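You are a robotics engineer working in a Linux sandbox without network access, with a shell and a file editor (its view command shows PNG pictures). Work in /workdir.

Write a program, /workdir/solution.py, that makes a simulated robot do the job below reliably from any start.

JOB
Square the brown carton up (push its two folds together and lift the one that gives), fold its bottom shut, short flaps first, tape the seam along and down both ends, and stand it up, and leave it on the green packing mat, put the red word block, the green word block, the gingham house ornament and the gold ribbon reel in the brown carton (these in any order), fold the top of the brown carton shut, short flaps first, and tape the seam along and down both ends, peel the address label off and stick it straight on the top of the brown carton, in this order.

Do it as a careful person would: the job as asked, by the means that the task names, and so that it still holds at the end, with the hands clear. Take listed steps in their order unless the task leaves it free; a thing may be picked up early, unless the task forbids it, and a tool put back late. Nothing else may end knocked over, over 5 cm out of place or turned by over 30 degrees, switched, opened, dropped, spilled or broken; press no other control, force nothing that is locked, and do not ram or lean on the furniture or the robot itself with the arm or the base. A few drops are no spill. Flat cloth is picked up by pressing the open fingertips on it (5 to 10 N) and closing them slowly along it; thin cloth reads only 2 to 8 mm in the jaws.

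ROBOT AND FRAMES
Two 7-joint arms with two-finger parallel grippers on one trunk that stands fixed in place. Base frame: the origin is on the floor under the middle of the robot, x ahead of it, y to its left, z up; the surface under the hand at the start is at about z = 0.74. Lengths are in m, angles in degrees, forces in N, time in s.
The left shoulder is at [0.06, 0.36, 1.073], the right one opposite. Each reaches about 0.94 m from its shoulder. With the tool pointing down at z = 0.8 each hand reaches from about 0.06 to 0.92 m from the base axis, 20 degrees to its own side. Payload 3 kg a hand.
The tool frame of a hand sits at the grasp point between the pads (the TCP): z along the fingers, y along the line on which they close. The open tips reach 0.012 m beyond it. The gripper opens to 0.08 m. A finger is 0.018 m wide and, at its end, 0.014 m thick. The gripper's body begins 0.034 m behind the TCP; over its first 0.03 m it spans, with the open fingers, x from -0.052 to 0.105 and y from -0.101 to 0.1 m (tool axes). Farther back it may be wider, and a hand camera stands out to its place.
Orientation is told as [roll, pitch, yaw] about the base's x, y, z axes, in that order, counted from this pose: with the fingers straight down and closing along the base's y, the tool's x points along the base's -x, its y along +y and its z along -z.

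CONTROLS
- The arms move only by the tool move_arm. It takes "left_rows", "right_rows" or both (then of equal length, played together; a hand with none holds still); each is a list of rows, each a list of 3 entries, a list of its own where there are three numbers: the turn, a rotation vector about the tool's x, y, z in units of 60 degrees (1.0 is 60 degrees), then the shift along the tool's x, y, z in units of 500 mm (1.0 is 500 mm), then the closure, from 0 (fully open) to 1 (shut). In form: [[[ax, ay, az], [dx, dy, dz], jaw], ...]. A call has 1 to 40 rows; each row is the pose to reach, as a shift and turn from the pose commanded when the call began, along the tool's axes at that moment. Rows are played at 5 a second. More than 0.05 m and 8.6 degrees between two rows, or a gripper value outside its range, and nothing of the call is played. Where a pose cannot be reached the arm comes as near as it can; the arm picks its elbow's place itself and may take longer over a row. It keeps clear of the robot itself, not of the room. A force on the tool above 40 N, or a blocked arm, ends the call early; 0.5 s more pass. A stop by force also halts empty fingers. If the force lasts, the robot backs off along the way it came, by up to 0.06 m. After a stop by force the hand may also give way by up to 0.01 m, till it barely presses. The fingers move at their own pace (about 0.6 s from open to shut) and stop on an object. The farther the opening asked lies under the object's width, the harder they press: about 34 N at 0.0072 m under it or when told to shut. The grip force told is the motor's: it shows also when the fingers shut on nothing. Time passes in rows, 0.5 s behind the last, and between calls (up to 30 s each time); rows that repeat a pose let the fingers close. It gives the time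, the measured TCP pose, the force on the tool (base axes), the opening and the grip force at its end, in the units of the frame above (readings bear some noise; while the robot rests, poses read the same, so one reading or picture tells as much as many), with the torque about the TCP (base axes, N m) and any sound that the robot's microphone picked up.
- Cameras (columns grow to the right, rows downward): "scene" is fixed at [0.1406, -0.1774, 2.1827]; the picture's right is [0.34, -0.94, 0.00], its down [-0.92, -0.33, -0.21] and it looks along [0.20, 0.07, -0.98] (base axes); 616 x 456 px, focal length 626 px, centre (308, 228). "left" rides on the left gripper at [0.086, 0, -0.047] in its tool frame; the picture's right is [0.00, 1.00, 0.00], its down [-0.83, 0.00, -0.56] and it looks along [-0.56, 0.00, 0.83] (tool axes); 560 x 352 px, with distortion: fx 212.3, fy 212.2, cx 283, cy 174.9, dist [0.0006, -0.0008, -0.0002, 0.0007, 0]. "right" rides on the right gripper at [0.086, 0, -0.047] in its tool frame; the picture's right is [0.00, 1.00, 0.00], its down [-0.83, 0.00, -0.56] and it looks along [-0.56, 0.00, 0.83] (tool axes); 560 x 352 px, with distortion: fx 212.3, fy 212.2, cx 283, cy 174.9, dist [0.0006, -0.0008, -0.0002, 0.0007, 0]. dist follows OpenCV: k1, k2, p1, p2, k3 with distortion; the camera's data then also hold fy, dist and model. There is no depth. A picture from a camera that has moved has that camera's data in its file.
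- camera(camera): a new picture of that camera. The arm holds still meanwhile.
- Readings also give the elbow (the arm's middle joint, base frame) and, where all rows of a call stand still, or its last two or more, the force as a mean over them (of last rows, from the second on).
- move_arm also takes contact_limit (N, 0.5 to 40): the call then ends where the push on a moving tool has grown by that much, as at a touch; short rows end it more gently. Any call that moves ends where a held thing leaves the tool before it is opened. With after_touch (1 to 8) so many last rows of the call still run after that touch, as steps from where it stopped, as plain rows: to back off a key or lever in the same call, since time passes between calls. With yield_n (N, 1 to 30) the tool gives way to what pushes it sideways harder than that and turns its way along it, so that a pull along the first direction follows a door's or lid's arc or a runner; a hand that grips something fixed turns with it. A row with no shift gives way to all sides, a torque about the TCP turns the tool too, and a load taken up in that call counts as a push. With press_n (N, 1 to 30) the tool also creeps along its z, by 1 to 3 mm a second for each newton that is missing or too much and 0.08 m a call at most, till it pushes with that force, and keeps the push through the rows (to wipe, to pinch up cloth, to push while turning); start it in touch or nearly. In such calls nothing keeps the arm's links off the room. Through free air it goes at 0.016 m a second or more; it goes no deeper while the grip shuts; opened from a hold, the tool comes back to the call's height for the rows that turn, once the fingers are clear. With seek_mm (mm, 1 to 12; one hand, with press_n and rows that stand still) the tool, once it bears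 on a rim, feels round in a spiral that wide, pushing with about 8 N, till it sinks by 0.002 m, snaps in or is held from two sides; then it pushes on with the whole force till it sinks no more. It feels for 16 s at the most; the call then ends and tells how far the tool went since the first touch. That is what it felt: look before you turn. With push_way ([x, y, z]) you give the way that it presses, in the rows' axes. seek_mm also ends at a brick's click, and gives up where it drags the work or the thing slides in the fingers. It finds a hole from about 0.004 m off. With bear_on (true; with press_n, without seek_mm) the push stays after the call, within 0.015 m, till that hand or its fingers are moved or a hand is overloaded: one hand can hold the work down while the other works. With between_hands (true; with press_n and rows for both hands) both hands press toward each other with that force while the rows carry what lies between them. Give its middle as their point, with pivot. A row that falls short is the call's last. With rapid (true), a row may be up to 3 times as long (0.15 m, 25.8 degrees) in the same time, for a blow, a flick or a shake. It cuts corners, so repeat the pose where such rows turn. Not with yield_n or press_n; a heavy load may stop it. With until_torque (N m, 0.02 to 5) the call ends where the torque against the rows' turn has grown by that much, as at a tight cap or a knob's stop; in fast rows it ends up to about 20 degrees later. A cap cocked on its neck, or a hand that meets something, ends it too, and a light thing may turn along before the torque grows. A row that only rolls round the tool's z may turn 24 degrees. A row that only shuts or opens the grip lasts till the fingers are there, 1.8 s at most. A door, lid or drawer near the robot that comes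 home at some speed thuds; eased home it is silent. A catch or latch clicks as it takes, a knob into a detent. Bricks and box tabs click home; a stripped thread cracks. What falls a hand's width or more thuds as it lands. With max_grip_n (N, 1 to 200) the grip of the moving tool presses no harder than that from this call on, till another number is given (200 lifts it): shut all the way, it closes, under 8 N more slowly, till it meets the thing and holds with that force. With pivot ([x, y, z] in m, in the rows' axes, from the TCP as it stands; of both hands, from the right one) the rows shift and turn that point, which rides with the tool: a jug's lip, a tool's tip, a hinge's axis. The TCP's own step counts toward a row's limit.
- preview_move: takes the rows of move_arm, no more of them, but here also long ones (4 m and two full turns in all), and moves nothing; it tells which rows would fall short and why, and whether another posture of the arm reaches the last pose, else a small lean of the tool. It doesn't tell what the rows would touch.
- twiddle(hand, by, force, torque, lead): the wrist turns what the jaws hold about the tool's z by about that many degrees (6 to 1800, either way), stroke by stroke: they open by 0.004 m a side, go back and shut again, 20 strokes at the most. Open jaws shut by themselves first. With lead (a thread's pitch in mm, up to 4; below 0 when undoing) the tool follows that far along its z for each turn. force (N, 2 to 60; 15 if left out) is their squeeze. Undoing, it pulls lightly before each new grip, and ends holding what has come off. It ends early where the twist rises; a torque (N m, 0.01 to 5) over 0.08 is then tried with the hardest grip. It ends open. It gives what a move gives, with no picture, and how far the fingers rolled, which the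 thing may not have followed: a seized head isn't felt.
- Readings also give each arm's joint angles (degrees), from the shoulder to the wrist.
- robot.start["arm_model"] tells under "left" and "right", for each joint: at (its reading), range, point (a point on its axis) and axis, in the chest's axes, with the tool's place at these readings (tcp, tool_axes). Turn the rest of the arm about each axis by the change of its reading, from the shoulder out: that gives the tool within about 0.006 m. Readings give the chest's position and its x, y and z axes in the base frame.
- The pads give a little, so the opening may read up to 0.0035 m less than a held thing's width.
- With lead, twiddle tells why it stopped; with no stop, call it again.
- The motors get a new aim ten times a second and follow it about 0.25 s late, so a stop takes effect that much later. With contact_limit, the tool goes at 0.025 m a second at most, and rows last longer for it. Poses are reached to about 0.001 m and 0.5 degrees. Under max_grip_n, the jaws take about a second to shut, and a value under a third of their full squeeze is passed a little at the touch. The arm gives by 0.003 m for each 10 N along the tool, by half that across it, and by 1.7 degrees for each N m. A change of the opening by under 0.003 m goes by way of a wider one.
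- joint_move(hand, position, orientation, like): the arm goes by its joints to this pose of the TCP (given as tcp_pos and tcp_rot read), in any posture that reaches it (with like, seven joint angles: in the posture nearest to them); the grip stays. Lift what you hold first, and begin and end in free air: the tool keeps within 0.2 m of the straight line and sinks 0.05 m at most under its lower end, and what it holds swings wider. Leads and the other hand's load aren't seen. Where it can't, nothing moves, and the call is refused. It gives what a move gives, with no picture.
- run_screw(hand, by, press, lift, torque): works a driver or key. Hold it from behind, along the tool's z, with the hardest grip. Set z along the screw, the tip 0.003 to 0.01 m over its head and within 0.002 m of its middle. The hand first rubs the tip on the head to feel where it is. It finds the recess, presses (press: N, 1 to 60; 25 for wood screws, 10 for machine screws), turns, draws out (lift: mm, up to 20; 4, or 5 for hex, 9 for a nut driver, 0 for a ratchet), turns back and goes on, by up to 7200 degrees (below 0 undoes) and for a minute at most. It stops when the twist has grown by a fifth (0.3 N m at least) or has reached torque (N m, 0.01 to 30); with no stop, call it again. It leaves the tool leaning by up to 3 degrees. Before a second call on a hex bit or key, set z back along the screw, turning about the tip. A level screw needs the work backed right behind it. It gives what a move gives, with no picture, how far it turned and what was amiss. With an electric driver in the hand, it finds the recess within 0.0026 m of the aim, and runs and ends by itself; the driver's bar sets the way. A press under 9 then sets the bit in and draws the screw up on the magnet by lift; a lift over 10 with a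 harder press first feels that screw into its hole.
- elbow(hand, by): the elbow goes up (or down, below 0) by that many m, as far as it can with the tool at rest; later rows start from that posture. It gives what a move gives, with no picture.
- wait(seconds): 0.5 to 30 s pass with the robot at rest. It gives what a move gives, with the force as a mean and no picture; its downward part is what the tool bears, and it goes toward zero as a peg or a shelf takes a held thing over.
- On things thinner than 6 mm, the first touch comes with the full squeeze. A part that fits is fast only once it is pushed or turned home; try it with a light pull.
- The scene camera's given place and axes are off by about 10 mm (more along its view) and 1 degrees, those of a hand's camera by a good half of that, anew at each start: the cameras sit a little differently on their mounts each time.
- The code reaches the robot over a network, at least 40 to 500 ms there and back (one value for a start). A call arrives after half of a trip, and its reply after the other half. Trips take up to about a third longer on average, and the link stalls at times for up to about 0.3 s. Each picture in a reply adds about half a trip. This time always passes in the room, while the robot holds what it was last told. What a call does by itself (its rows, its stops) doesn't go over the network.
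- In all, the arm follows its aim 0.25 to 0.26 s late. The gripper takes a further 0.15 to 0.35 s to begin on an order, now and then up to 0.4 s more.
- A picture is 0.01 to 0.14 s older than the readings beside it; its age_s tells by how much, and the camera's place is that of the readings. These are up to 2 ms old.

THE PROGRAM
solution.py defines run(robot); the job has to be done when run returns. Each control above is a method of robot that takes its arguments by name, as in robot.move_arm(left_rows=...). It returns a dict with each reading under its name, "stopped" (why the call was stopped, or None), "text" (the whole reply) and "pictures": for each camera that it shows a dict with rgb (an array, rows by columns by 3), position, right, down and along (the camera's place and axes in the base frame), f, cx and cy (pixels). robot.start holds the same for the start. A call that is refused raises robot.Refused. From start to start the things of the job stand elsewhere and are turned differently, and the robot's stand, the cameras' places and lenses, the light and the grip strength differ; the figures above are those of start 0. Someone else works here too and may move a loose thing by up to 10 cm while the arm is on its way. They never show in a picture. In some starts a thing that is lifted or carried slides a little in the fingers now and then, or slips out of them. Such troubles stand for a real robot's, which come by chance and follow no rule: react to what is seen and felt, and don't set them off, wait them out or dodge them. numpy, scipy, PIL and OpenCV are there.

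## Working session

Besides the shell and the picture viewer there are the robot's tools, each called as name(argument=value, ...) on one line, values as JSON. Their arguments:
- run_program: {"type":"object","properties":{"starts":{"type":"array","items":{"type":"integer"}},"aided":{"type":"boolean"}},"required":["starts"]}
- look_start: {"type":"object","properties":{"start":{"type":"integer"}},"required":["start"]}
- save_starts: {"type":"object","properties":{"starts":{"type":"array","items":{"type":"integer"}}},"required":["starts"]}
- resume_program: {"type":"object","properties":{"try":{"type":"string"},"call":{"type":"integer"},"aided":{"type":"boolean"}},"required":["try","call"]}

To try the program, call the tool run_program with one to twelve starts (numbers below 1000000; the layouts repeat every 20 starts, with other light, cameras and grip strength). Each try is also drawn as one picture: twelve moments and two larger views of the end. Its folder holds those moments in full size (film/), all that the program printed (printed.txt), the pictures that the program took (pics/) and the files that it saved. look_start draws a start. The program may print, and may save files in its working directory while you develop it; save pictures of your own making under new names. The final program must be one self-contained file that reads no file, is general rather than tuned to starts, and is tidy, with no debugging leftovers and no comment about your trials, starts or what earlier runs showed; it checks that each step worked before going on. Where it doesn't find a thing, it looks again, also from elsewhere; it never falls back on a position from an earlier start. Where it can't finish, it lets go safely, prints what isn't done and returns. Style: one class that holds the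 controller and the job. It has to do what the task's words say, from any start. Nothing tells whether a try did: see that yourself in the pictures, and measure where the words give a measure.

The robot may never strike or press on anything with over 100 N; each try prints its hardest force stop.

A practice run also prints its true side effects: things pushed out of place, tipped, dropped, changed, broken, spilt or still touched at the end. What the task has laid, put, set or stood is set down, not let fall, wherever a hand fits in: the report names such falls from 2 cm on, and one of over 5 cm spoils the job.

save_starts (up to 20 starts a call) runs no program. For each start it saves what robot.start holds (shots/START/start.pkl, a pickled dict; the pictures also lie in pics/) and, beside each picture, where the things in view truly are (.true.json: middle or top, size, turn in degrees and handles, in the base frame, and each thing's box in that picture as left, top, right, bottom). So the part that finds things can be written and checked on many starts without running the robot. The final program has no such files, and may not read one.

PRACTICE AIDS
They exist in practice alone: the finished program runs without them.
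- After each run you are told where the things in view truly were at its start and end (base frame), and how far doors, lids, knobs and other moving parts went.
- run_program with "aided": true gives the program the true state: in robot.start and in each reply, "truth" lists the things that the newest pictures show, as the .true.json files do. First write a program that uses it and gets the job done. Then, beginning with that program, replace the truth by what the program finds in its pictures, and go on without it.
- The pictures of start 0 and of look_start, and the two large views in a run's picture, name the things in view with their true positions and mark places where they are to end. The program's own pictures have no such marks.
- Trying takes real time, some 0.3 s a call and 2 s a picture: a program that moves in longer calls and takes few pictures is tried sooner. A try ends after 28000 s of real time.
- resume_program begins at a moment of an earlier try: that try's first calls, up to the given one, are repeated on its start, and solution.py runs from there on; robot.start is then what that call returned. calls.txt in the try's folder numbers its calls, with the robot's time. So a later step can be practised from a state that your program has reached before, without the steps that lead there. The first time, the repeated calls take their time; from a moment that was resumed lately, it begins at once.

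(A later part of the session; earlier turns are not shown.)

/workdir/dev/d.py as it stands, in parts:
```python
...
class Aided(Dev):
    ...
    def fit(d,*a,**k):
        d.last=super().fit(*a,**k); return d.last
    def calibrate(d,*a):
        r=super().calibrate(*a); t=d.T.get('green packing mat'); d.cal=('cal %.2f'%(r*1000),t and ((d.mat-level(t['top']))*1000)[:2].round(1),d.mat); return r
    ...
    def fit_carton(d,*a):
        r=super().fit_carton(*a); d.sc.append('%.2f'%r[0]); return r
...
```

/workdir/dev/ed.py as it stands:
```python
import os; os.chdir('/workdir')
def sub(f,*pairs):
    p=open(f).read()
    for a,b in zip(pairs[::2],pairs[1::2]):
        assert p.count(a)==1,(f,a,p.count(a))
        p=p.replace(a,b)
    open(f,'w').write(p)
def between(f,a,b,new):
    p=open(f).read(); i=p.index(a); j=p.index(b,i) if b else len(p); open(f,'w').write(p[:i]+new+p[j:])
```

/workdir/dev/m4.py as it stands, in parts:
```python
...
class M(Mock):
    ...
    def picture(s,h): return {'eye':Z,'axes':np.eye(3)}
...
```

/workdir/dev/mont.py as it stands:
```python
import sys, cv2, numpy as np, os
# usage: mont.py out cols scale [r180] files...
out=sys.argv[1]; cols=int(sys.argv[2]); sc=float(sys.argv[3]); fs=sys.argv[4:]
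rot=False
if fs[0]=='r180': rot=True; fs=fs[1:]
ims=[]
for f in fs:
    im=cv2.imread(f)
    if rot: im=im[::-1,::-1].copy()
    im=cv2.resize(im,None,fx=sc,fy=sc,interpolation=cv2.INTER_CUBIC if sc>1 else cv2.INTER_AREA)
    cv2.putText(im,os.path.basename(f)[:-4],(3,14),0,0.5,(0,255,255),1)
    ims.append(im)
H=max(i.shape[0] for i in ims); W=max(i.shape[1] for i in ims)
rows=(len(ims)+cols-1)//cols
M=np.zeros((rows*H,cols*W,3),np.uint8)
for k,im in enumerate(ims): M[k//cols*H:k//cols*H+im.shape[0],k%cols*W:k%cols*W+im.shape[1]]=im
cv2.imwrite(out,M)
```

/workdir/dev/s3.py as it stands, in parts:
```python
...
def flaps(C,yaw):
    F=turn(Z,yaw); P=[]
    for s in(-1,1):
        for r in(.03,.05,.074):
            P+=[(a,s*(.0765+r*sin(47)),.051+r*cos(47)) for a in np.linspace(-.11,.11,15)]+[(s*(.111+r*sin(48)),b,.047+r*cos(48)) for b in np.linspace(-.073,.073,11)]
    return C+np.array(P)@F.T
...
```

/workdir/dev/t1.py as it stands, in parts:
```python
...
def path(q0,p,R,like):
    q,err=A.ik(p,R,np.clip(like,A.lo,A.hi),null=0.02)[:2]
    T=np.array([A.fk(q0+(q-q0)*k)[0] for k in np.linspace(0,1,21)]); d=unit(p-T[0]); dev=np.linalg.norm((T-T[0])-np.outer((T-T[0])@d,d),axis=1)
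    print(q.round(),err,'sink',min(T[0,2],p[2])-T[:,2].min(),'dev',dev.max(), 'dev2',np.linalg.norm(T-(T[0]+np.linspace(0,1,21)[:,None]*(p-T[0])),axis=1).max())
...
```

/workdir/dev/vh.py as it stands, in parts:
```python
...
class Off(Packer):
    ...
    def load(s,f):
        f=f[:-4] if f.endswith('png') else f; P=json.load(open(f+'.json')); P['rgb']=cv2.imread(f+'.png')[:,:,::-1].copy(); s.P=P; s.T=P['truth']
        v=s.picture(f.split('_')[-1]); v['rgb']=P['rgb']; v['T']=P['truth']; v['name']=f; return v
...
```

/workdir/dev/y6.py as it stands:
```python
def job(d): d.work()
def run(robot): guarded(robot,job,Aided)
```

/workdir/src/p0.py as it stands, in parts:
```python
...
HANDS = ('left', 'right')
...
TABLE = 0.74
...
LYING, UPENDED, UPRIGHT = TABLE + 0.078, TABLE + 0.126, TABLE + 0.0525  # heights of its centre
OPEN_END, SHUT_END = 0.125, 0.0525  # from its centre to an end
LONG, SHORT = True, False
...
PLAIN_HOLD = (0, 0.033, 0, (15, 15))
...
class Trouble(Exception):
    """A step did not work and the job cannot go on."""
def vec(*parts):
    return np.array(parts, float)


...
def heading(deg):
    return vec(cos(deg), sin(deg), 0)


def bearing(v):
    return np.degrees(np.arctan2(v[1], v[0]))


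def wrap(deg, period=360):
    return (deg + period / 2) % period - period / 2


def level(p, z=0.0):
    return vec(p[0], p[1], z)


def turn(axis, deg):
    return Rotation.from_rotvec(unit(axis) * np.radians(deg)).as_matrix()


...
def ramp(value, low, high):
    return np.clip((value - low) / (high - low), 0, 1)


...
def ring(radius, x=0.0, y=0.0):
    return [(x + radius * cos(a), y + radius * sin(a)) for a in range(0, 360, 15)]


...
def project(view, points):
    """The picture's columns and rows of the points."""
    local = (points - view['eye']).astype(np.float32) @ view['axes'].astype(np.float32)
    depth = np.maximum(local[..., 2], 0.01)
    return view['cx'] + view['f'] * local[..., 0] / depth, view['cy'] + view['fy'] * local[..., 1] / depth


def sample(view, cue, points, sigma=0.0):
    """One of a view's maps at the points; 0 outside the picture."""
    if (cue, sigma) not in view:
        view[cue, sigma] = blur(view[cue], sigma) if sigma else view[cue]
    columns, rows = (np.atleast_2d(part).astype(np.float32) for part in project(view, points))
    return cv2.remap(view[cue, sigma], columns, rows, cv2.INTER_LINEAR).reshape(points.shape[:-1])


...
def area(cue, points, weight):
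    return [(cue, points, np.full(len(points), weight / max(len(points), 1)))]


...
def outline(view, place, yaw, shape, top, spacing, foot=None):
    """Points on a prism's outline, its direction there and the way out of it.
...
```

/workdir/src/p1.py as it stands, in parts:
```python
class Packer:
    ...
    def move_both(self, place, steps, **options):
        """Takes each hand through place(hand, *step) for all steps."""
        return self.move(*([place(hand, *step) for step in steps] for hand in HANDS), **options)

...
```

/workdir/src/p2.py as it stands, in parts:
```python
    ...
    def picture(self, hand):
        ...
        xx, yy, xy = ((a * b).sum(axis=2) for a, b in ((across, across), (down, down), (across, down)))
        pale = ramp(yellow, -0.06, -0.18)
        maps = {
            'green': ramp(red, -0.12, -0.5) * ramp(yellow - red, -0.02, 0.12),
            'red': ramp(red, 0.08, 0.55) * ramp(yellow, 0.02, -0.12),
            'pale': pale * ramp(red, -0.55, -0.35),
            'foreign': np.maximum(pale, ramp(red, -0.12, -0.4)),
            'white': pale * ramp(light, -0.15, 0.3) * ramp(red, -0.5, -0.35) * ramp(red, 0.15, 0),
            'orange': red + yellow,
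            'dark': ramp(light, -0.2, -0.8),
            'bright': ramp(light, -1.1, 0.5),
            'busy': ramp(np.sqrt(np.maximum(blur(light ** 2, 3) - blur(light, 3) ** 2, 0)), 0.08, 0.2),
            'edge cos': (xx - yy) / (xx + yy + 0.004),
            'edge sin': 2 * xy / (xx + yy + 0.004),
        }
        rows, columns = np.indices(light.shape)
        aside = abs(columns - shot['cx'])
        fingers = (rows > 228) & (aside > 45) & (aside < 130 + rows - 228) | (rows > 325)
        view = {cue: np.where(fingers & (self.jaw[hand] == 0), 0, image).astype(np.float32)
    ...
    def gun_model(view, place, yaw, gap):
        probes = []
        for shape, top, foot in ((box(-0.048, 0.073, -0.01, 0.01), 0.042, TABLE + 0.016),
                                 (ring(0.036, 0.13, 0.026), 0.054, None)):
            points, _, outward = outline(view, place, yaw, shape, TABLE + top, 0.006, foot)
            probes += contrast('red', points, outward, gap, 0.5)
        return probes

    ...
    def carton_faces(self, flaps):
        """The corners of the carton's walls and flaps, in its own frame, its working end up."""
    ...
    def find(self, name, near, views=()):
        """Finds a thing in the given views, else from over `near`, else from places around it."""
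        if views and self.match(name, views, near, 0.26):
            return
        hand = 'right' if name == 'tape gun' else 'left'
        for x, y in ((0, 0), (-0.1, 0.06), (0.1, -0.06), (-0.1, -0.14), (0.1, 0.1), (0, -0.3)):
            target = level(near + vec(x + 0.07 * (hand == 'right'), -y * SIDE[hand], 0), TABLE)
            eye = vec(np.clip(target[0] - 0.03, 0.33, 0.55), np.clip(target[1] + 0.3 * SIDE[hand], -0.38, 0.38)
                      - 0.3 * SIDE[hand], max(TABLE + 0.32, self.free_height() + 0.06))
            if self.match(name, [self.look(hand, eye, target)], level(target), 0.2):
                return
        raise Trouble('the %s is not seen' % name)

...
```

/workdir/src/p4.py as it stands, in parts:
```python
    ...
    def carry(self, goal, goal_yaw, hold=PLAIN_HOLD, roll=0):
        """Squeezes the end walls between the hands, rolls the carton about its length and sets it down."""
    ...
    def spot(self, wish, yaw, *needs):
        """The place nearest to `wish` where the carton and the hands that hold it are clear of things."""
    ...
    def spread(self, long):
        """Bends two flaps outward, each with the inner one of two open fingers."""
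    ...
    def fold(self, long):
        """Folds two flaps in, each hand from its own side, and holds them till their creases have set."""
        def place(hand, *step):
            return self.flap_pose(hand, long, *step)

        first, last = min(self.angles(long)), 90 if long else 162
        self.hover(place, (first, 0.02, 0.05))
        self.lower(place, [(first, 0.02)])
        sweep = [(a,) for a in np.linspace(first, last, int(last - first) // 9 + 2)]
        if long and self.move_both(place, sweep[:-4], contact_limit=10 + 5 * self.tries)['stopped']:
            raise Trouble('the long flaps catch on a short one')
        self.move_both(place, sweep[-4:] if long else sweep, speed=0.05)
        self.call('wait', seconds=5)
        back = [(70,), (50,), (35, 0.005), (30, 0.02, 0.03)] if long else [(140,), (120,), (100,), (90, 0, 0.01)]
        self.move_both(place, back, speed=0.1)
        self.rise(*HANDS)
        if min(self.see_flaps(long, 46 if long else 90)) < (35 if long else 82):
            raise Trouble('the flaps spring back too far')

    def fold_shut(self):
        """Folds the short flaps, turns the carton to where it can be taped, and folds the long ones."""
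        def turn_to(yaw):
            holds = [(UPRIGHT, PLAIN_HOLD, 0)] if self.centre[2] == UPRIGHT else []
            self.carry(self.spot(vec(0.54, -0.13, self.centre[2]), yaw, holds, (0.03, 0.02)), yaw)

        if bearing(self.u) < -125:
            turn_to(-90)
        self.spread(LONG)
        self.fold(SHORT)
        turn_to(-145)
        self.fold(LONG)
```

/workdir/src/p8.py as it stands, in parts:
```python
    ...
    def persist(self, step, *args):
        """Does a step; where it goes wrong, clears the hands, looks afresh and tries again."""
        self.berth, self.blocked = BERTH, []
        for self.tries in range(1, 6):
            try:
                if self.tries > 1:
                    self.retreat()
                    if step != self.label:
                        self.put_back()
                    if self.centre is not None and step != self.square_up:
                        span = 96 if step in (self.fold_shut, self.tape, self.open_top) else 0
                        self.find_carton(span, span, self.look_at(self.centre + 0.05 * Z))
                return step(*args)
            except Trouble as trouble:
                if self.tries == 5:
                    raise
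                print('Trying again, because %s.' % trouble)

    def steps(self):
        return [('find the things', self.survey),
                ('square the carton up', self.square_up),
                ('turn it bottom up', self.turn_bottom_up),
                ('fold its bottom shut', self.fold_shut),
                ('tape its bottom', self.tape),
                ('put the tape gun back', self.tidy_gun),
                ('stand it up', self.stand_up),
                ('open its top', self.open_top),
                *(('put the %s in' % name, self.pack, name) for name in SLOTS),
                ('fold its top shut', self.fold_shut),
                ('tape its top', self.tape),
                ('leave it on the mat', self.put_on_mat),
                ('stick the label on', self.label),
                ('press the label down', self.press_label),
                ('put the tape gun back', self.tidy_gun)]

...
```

View /tmp/m1.png

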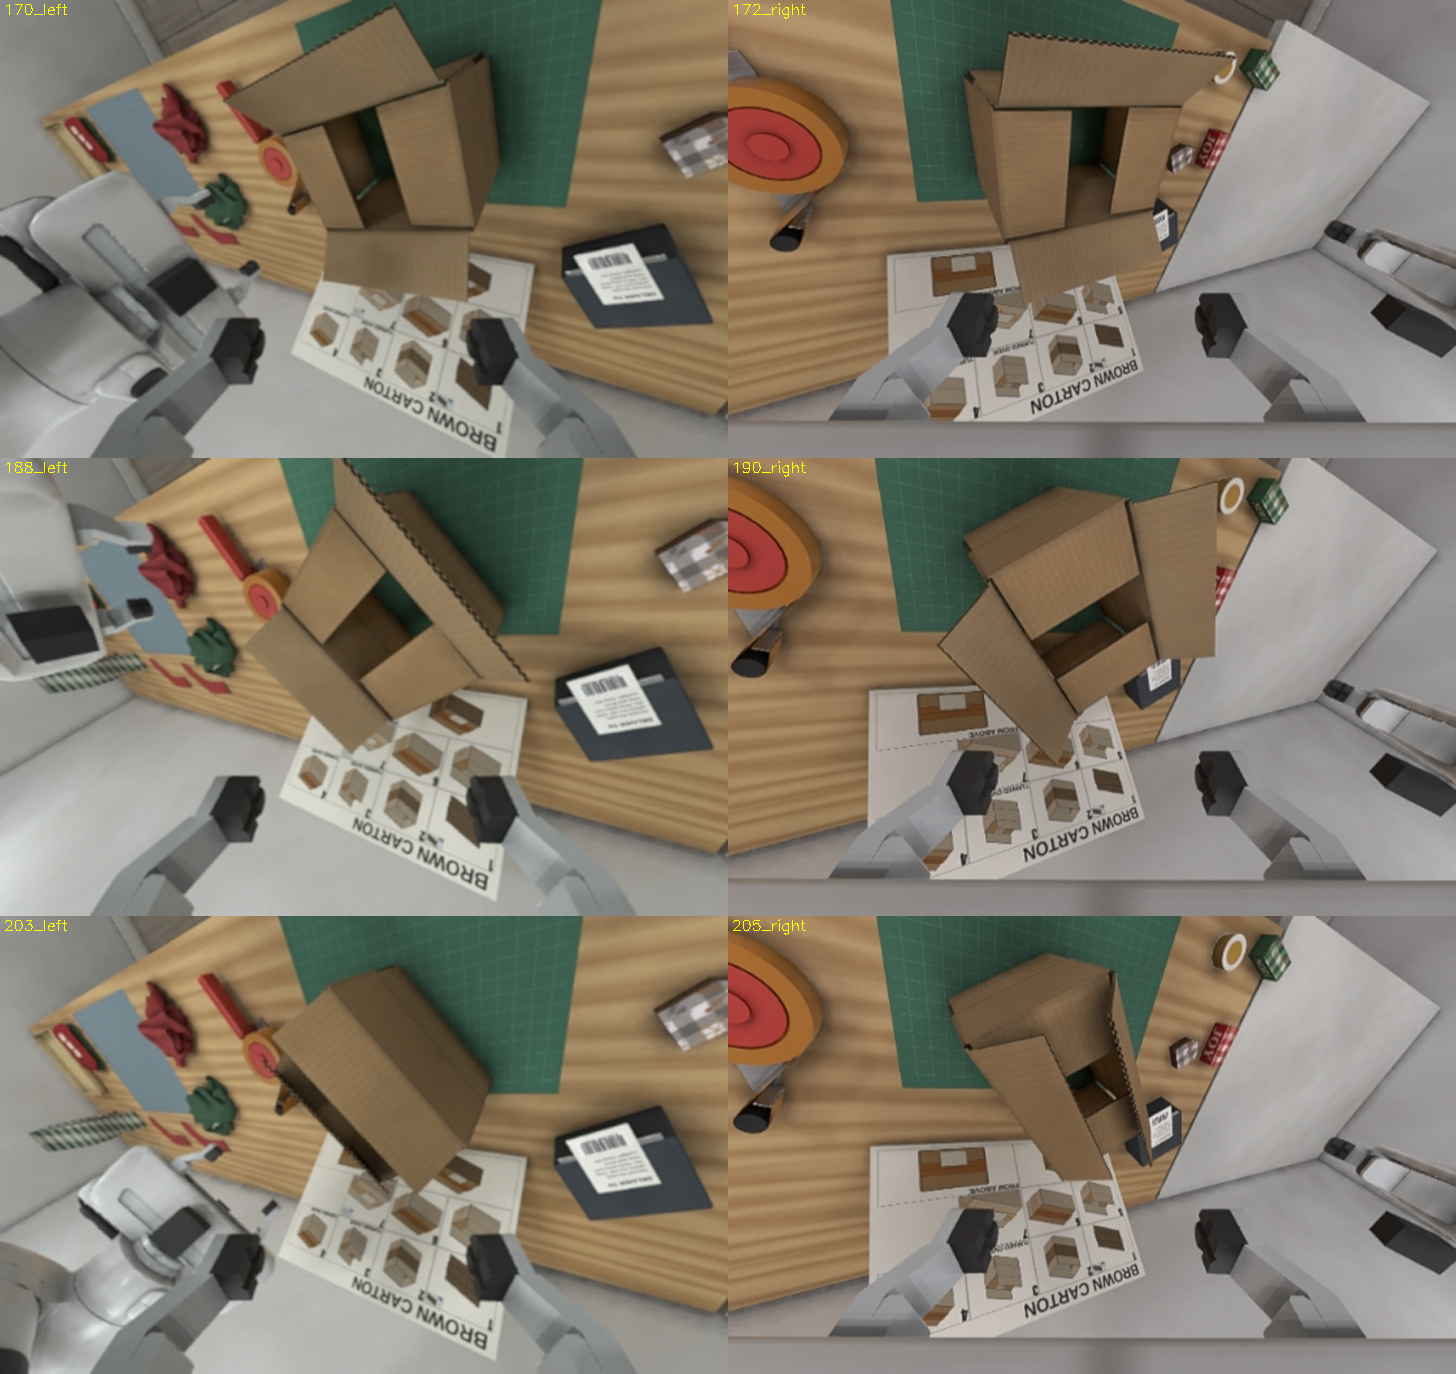

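View /tmp/m2.png

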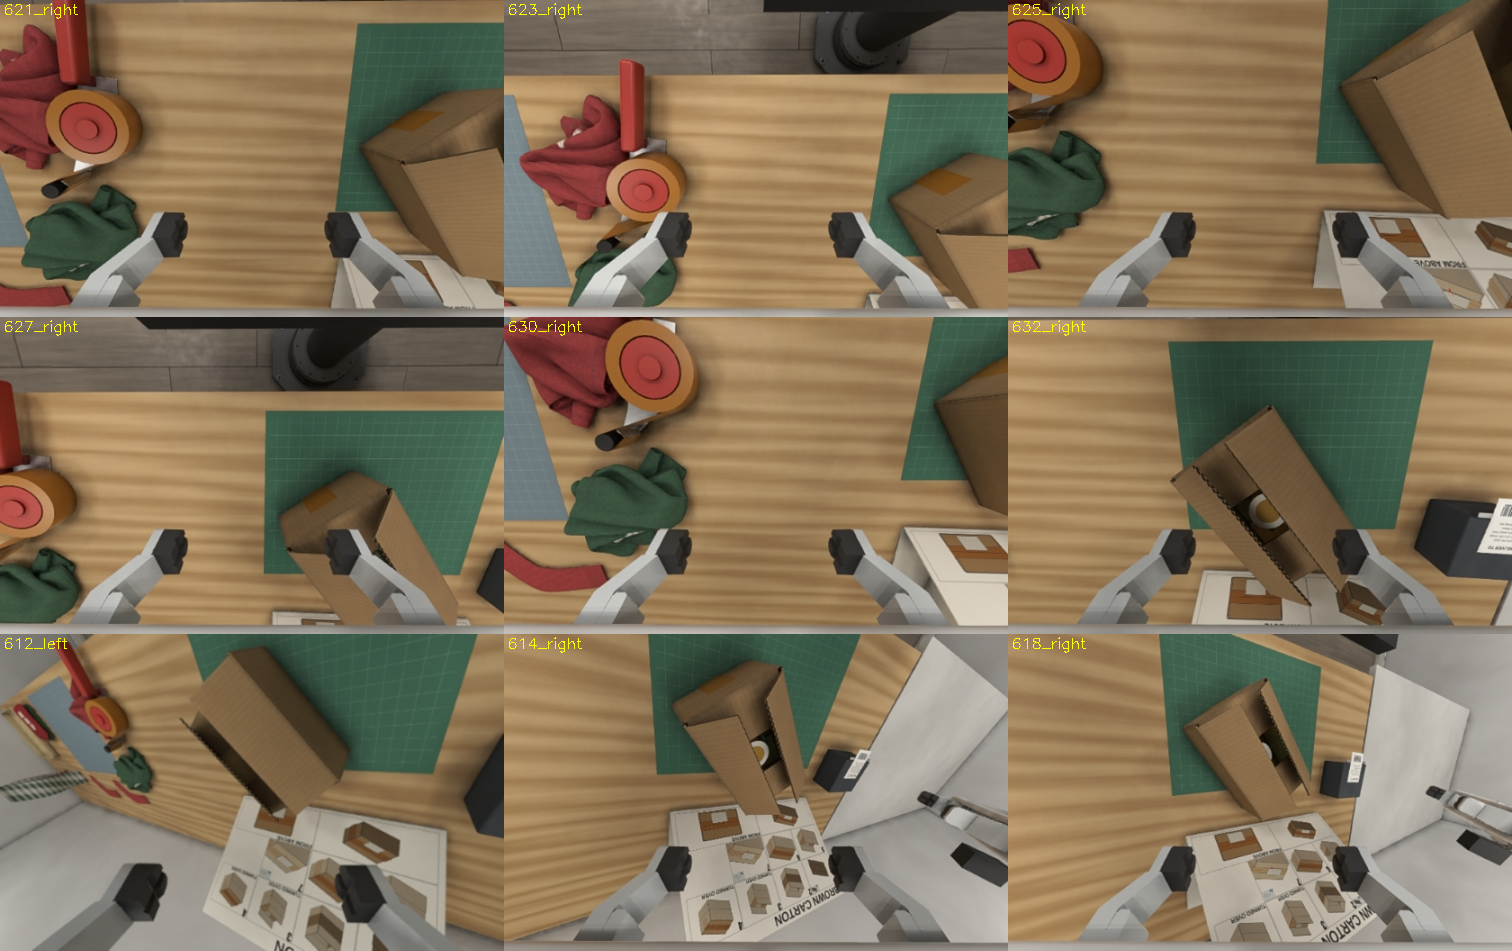

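```bash
cd /workdir; cat > dev/rp.py <<'EOF'
import sys,json,glob,os; sys.path.insert(0,'/workdir')
import importlib.util,numpy as np
src=''.join(open('/workdir/src/p%d.py'%i).read() for i in range(10))
exec(compile(src,'sol','exec'))
from PIL import Image
class Rp(Packer):
    def __init__(s,d):
        s.d=d; s.mount={h:np.zeros(6) for h in HANDS}; s.jaw={h:0. for h in HANDS}; s.things={}; s.tries=1
        s.flaps={(a,h):0 for a in (LONG,SHORT) for h in HANDS}; s.depth=OPEN_END; s.centre=None
        s.files=[f for f in sorted(glob.glob(d+'/pics/*.png')) if not os.path.basename(f).startswith('000')]
    def call(s,c,camera):
        j=json.load(open(s.f[:-4]+'.json')); j['rgb']=np.array(Image.open(s.f).convert('RGB')); return {'pictures':{camera:j}}
    def view(s,n):
        s.f=n if isinstance(n,str) else glob.glob(s.d+'/pics/%03d_*.png'%n)[0]
        return s.picture('left' if 'left' in s.f else 'right')
    def cal(s):
        views=[s.view(f) for f in s.files[:2]]
        s.mat,_,score=s.fit(views,s.mat_model,vec(0.52,-0.16,0),0,0.16,0,0.2,0.01)
        flat=s.fit(views,s.flat_model,s.mat,0,0.18,180,0.2,0.01)[:2]
        views+=[s.view(f) for f in s.files[2:8]]
        for _ in range(2): e=s.calibrate(views,*flat)
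        return e
    def draw(s,n,place,yaw,flaps):
        v=s.view(n); im=np.array(Image.open(s.f).convert('RGB'))[:,:,::-1].copy()
        for f in s.carton_faces(flaps)@turn(Z,yaw).T+level(place):
            u,w=project(v,f); cv2.polylines(im,[np.int32(np.c_[u,w]*8)],True,(0,255,255),1,cv2.LINE_AA,3)
        return im
EOF
cat > dev/r1.py <<'EOF'
from rp import *
r=Rp('/workdir/runs/086_start325'); print(r.cal(), r.mat)
r.centre=vec(0.54,-0.13,UPENDED); r.u=heading(-145); r.flaps={(LONG,h):-46 for h in HANDS}|{(SHORT,h):90 for h in HANDS}
def show(views,L,S):
    out=[]
    for reach,swing in ((0.012,5),(0.12,25)):
        f=r.fit_carton(views,reach,swing,{LONG:L,SHORT:S}); print(reach,round(f[0],3),f[1].round(4),round(f[2],1),list(f[3].values())); out.append(f)
    return out
o=show([r.view(188),r.view(190)],0,0); b=max(o,key=lambda f:f[0]); r.centre,r.u=level(b[1],UPENDED),heading(b[2])
ims=[r.draw(n,*b[1:]) for n in (188,190)]
r.flaps.update({(LONG,h):46 for h in HANDS})
o=show([r.view(203),r.view(205)],48,0)
for b in o: ims+=[r.draw(n,*b[1:]) for n in (203,205)]
b=max(o,key=lambda f:f[0]); r.centre,r.u,r.flaps=level(b[1],UPENDED),heading(b[2]),b[3]
o=show([r.view(n) for n in (210,212,214,217)],96,96)
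b=max(o,key=lambda f:f[0]); ims+=[r.draw(n,*b[1:]) for n in (210,212)]
cv2.imwrite('/tmp/m1.png',np.vstack([np.hstack(ims[i:i+2]) for i in range(0,len(ims),2)]))
EOF
cd dev; time python3 r1.py; cd ..; sed -n 535,560p runs/086_start307/calls.txt | tr '\n' ';'; sed -n 310,340p runs/086_start307/calls.txt | tr '\n' ';';  python3 dev/mont.py /tmp/m2.png 3 0.9 runs/086_start307/pics/{244,248,364,366,369,372,596,599}_right.png runs/086_start307/pics/362_left.png
```

```text
0.00025515622587375664 [ 0.46580622 -0.13575285  0.        ]
0.012 0.993 [ 0.5407 -0.1304  0.    ] -144.1 [np.float64(-46.0), np.float64(-46.0), np.float64(90.0), np.float64(90.0)]
0.12 0.993 [ 0.5407 -0.1304  0.    ] -144.1 [np.float64(-46.0), np.float64(-46.0), np.float64(90.0), np.float64(90.0)]
0.012 0.693 [ 0.5558 -0.1467  0.    ] -145.1 [np.float64(34.0), np.float64(52.0), np.float64(90.0), np.float64(90.0)]
0.12 0.693 [ 0.5558 -0.1467  0.    ] -145.1 [np.float64(34.0), np.float64(52.0), np.float64(90.0), np.float64(90.0)]
0.012 0.746 [ 0.5558 -0.1467  0.    ] -145.2 [np.float64(34.0), np.float64(50.5), np.float64(91.5), np.float64(84.0)]
0.12 0.746 [ 0.5558 -0.1467  0.    ] -145.2 [np.float64(34.0), np.float64(50.5), np.float64(91.5), np.float64(84.0)]
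535 1147.3 s move_arm;536 1149.1 s move_arm;537 1151.9 s joint_move;538 1152.1 s camera;539 1155.6 s joint_move;540 1155.7 s camera;541 1159.6 s joint_move;542 1161.3 s joint_move;543 1161.5 s camera;544 1164.3 s joint_move;545 1165.6 s move_arm;546 1165.8 s camera;547 1167.9 s move_arm;548 1170.6 s move_arm;549 1172.3 s move_arm;550 1174.2 s move_arm;551 1179.6 s move_arm;552 1182.1 s move_arm;553 1183.5 s joint_move;554 1185.0 s move_arm;555 1186.7 s move_arm;556 1188.2 s move_arm;557 1190.1 s move_arm;558 1192.4 s joint_move;559 1192.5 s camera;560 1194.5 s joint_move;310 673.1 s joint_move;311 678.4 s move_arm;312 680.3 s joint_move;313 681.2 s move_arm;314 682.8 s move_arm;315 684.6 s move_arm;316 686.1 s move_arm;317 688.0 s move_arm;318 690.2 s joint_move;319 690.4 s camera;320 692.2 s joint_move;321 692.4 s camera;322 695.4 s joint_move;323 695.6 s camera;324 698.9 s joint_move;325 700.8 s joint_move;326 701.0 s camera;327 703.9 s joint_move;328 705.2 s move_arm;329 705.4 s camera;330 707.9 s move_arm;331 710.6 s move_arm;332 712.3 s move_arm;333 714.0 s move_arm;334 719.3 s move_arm;335 721.8 s move_arm;336 723.2 s move_arm;337 725.0 s joint_move;338 727.5 s move_arm;339 732.0 s move_arm;340 734.3 s move_arm;
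real	0m13.770s
user	0m19.137s
sys	0m0.386s
```

View /tmp/m1.png

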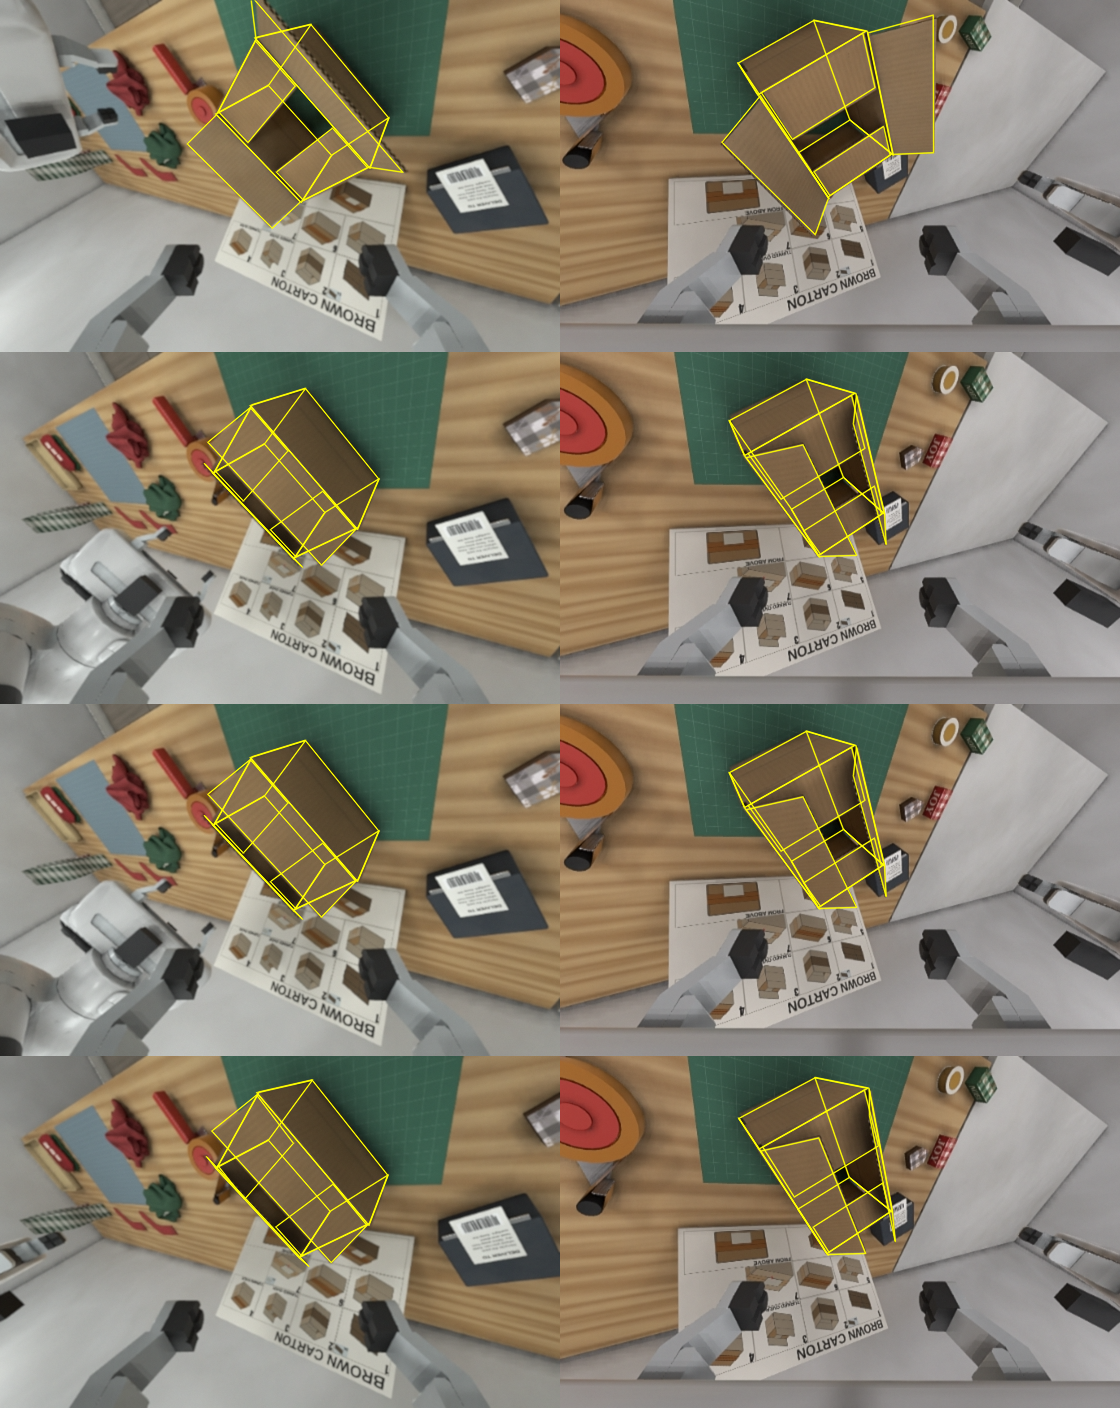

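View /tmp/m2.png

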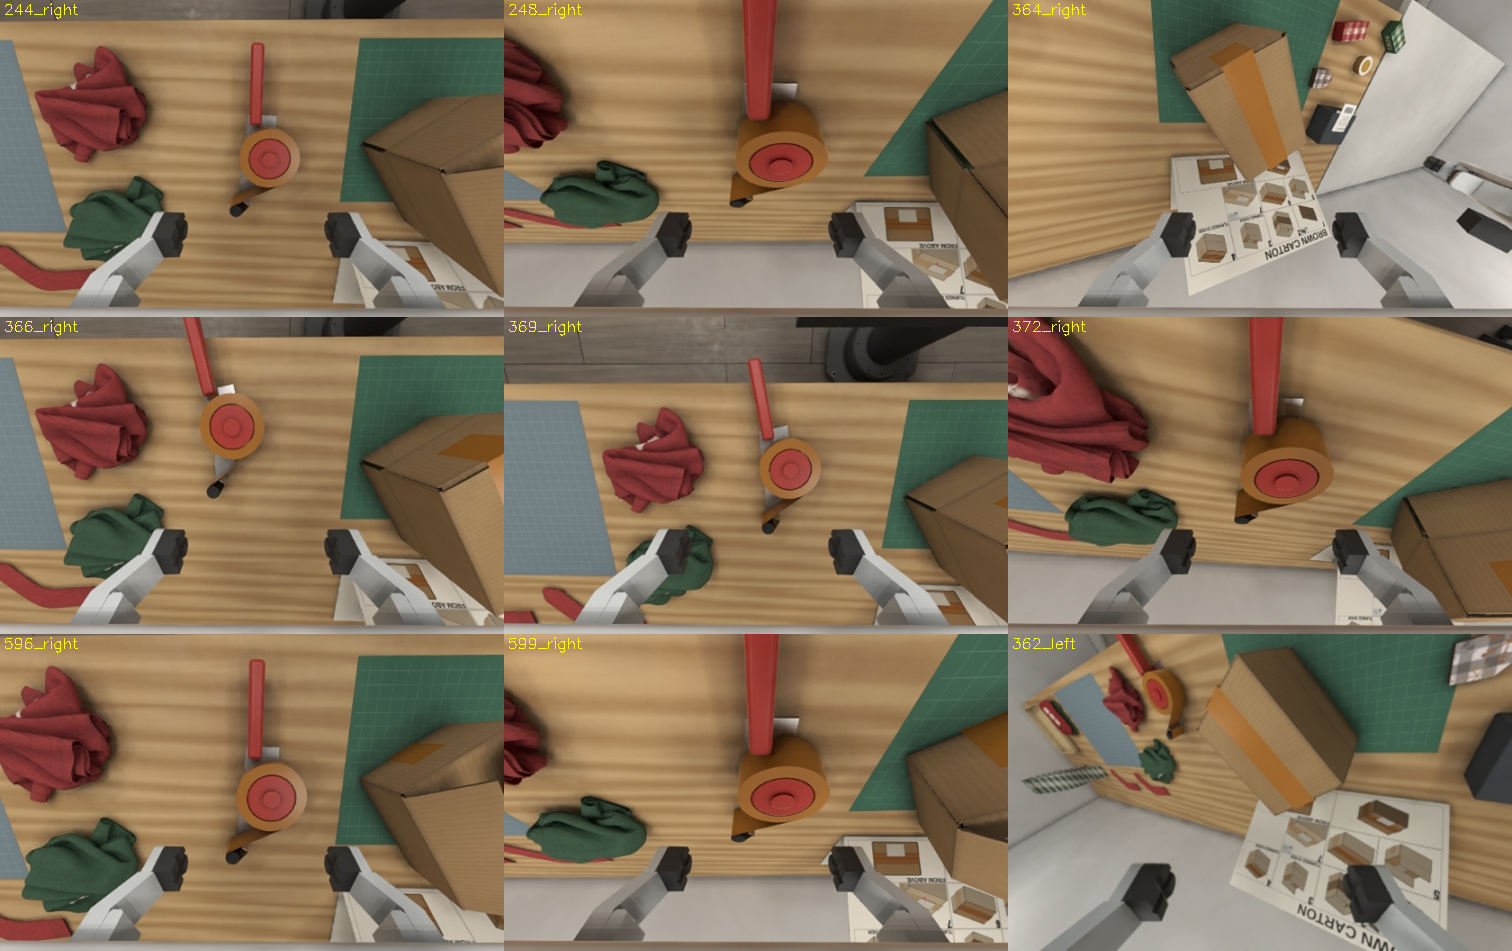

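```bash
cd /workdir/dev; cat > r2.py <<'EOF'
from rp import *
import multiprocessing as mp
def one(d):
    r=Rp(d); r.cal(); out=d[-12:]
    calls=[l.split()[2] for l in open(d+'/calls.txt') if l[0].isdigit()]
    waits=[i for i,c in enumerate(calls) if c=='wait']
    for k,z,depth in ((2,UPENDED,OPEN_END),(6,UPRIGHT,SHUT_END)):
        if k>=len(waits): continue
        n=calls[:waits[k]].count('camera')
        r.depth=depth; r.centre=vec(0.54,-0.13,z); r.u=heading(-145); r.flaps={(LONG,h):-46 for h in HANDS}|{(SHORT,h):90 for h in HANDS}
        a=r.fit_carton([r.view(f) for f in r.files[n-2:n]],0.06,6,{LONG:0,SHORT:9}); r.centre,r.u=level(a[1],z),heading(a[2])
        r.flaps.update({(LONG,h):46 for h in HANDS})
        b=r.fit_carton([r.view(f) for f in r.files[n:n+2]],0.03,6,{LONG:24,SHORT:0})
        out+=' | %.2f %.2f short %s slide %s long %s'%(a[0],b[0],np.array(list(a[3].values())[2:]),np.round(1000*(b[1]-a[1])@turn(Z,a[2]))[:2],np.array(list(b[3].values())[:2]))
    return out
with mp.Pool(4) as p:
    for o in p.map(one,sorted(glob.glob('/workdir/runs/08[46]_start*'))): print(o)
EOF
cat > r3.py <<'EOF'
from rp import *
r=Rp('/workdir/runs/086_start307'); r.cal()
for n in (621,623,630,596,366,369):
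    v=r.view(n)
    for near,sw in ((vec(0.45,-0.62,0),70),(vec(0.45,-0.62,0),180),(vec(0.45,-0.45,0),180)):
        p,y,s=r.fit([v],r.gun_model,near,0,0.2,sw,0.12); print(n,near[1],sw,p.round(3),round(y),round(s,2))
EOF
nproc; (OMP_NUM_THREADS=1 timeout 200 python3 r3.py > /tmp/r3.txt 2>&1 &) ; time OMP_NUM_THREADS=1 timeout 200 python3 r2.py; cat /tmp/r3.txt
```

```text
2
084_start305
084_start309
084_start315
084_start319
086_start307
086_start314
086_start325
086_start339
real	0m19.044s
user	0m28.939s
sys	0m0.564s
```

```bash
cd /workdir/dev; sed -i 's/l.split()\[2\]/l.split()[3]/' r2.py; time OMP_NUM_THREADS=1 timeout 200 python3 r2.py; cat /tmp/r3.txt
```

```text
084_start305 | 1.05 0.69 short [94.5 87. ] slide [-1.  1.] long [46. 52.] | 0.04 0.08 short [94.5 97.5] slide [-10.  23.] long [29.5 52. ]
084_start309 | 0.98 0.71 short [93.  88.5] slide [-4.  0.] long [47.5 49. ]
084_start315 | 0.98 0.69 short [90. 90.] slide [-3.  3.] long [47.5 49. ] | 0.87 0.72 short [93. 90.] slide [1. 1.] long [49. 49.]
084_start319 | 1.04 0.69 short [90.  91.5] slide [ 0. -1.] long [49.  50.5] | -0.01 0.11 short [99.  88.5] slide [10. 50.] long [38.5 46. ]
086_start307 | 1.02 0.73 short [91.5 88.5] slide [1. 4.] long [47.5 49. ] | 0.94 0.72 short [93. 90.] slide [0. 1.] long [49. 49.]
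086_start314 | 0.98 0.67 short [88.5 90. ] slide [-2.  8.] long [46. 52.] | 0.89 0.68 short [91.5 88.5] slide [-1.  0.] long [47.5 47.5]
086_start325 | 1.01 0.69 short [93.  88.5] slide [-2. 22.] long [34. 52.]
086_start339 | 0.95 0.72 short [91.5 88.5] slide [-2.  2.] long [49.  50.5] | 0.96 0.77 short [91.5 90. ] slide [1. 1.] long [49. 49.]
real	0m28.851s
user	0m42.773s
sys	0m0.581s
```

```bash
cd /workdir; python3 - <<'EOF'
import sys
sys.path.insert(0,'dev')
from ed import *
sub('src/p4.py',
"""        if long and self.move_both(place, sweep[:-4], contact_limit=10 + 5 * self.tries)['stopped']:
            raise Trouble('the long flaps catch on a short one')
        self.move_both(place, sweep[-4:] if long else sweep, speed=0.05)
""",
"""        if long and self.depth == SHUT_END:  # What is packed may hold a short flap up.
            if self.move_both(place, sweep[:-4], contact_limit=10 + 5 * self.tries)['stopped']:
                raise Trouble('the long flaps catch on a short one')
            sweep = sweep[-4:]
        self.move_both(place, sweep, speed=0.05)
""")
s=open('src/p4.py').read()
i=s.index("    def fold_shut(self):")
s=s[:i]+'''    def fold_short(self):
        self.spread(LONG)
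        self.fold(SHORT)

    def fold_long(self):
        """Turns the carton to where it can be taped, and folds the long flaps."""
        yaw = -145
        if abs(wrap(bearing(self.u) - yaw)) > 10:
            holds = [(UPRIGHT, PLAIN_HOLD, 0)] if self.centre[2] == UPRIGHT else []
            self.carry(self.spot(vec(0.54, -0.13, self.centre[2]), yaw, holds, (0.03, 0.02)), yaw)
        self.fold(LONG)

'''
open('src/p4.py','w').write(s)
sub('src/p8.py',
"(self.fold_shut, self.tape, self.open_top)", "(self.fold_short, self.fold_long, self.tape, self.open_top)",
"                ('fold its bottom shut', self.fold_shut),\n", "                ('fold the short flaps of its bottom', self.fold_short),\n                ('fold its bottom shut', self.fold_long),\n",
"                ('fold its top shut', self.fold_shut),\n", "                ('fold the short flaps of its top', self.fold_short),\n                ('fold its top shut', self.fold_long),\n")
EOF
grep -n fold_shut src/*.py dev/y6.py dev/m4.py; cat /tmp/r3.txt; pgrep -fa r3.py
```

```text
621 -0.62 70 [ 0.326 -0.693  0.   ] -6 0.41
621 -0.62 180 [ 0.326 -0.693  0.   ] -6 0.41
621 -0.45 180 [ 0.333 -0.638  0.   ] -31 0.33
623 -0.62 70 [ 0.324 -0.693  0.   ] -7 0.41
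623 -0.62 180 [ 0.324 -0.693  0.   ] -7 0.41
623 -0.45 180 [ 0.329 -0.645  0.   ] -27 0.29
630 -0.62 70 [ 0.419 -0.81   0.   ] 62 0.42
630 -0.62 180 [ 0.496 -0.81   0.   ] 95 0.47
630 -0.45 180 [ 0.477 -0.552  0.   ] -110 0.43
596 -0.62 70 [ 0.383 -0.44   0.   ] -1 0.8
596 -0.62 180 [ 0.383 -0.44   0.   ] -1 0.8
596 -0.45 180 [ 0.383 -0.44   0.   ] -1 0.8
366 -0.62 70 [ 0.309 -0.564  0.   ] 12 0.73
366 -0.62 180 [ 0.309 -0.564  0.   ] 12 0.73
366 -0.45 180 [ 0.309 -0.564  0.   ] 12 0.73
369 -0.62 70 [ 0.307 -0.564  0.   ] 12 0.77
369 -0.62 180 [ 0.307 -0.564  0.   ] 12 0.77
369 -0.45 180 [ 0.307 -0.564  0.   ] 12 0.77
```

```bash
cd /workdir; python3 - <<'EOF'
import sys
sys.path.insert(0,'dev')
from ed import *
sub('src/p2.py',
"""            'orange': red + yellow,
""","""            'orange': red + yellow,
            'amber': ramp(yellow, 0.05, 0.25) * ramp(red, 0.02, 0.15),
""",
"""        probes = []
        for shape, top, foot in""",
"""        probes = area('amber', outline(view, place, yaw, ring(0.045, 0.13, 0.026), TABLE + 0.054, 0.012)[0], 0.4)
        for shape, top, foot in""",
"""((0, 0), (-0.1, 0.06), (0.1, -0.06), (-0.1, -0.14), (0.1, 0.1), (0, -0.3))""",
"""((0, 0), (-0.1, 0.06), (0.1, -0.06), (-0.1, -0.14), (-0.05, 0.22), (0.1, 0.1), (0, -0.3))""")
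EOF
cd dev; cat > r3.py <<'EOF'
from rp import *
import multiprocessing as mp
def one(a):
    d,ns=a; r=Rp(d); r.cal(); o=[]
    for n in ns:
        if n<0: vs=[r.view(f) for f in r.files[:8][1::6]]; near=r.mat+vec(-0.04,-0.34,0); reach=0.26
        else: vs=[r.view(n)]; near=vec(0.42,-0.62,0); reach=0.2
        p,y,s=r.fit(vs,r.gun_model,near,0,reach,70,0.12)
        parts=[sum(float(sample(v,c,pts[None],0.6)[0]@w) for c,pts,w in r.gun_model(v,p,y,0.002)[:1]) for v in vs]
        o.append('%s %d %s %d %.2f amber %s'%(d[-3:],n,p.round(3),y,s,np.round(parts,2)))
    return '\n'.join(o)
jobs=[('/workdir/runs/086_start307',(621,623,625,630,596,599))]+[(d,(-1,)) for d in sorted(glob.glob('/workdir/runs/08[346]_start*'))]
with mp.Pool(2) as p:
    for o in p.imap(one,jobs): print(o,flush=True)
EOF
time OMP_NUM_THREADS=1 timeout 100 python3 r3.py
```

```text
307 621 [ 0.325 -0.693  0.   ] -5 0.63 amber [0.23]
307 623 [ 0.324 -0.693  0.   ] -6 0.56 amber [0.15]
307 625 [ 0.396 -0.561  0.   ] -72 0.70 amber [0.32]
307 630 [ 0.419 -0.81   0.   ] 61 0.76 amber [0.33]
307 596 [ 0.383 -0.44   0.   ] 0 1.03 amber [0.23]
307 599 [ 0.383 -0.441  0.   ] 0 1.18 amber [0.4]
223 -1 [ 0.512 -0.616  0.   ] 15 0.90 amber [0.4  0.37]
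224 -1 [ 0.474 -0.552  0.   ] 6 0.84 amber [0.4 0.2]
232 -1 [ 0.499 -0.394  0.   ] -19 0.97 amber [0.4  0.24]
237 -1 [ 0.431 -0.462  0.   ] -10 1.01 amber [0.4  0.39]
305 -1 [ 0.412 -0.518  0.   ] 20 1.01 amber [0.4 0.3]
309 -1 [ 0.427 -0.347  0.   ] 2 0.81 amber [0.02 0.32]
315 -1 [ 0.394 -0.466  0.   ] 6 0.99 amber [0.33 0.37]
319 -1 [ 0.478 -0.473  0.   ] -7 0.98 amber [0.4  0.31]
307 -1 [ 0.386 -0.438  0.   ] -1 1.05 amber [0.38 0.31]
314 -1 [ 0.393 -0.466  0.   ] 6 1.04 amber [0.38 0.3 ]
325 -1 [ 0.412 -0.522  0.   ] 20 1.00 amber [0.4 0.3]
339 -1 [ 0.479 -0.474  0.   ] -7 0.97 amber [0.4  0.33]
real	0m54.047s
user	1m42.710s
sys	0m0.585s
```

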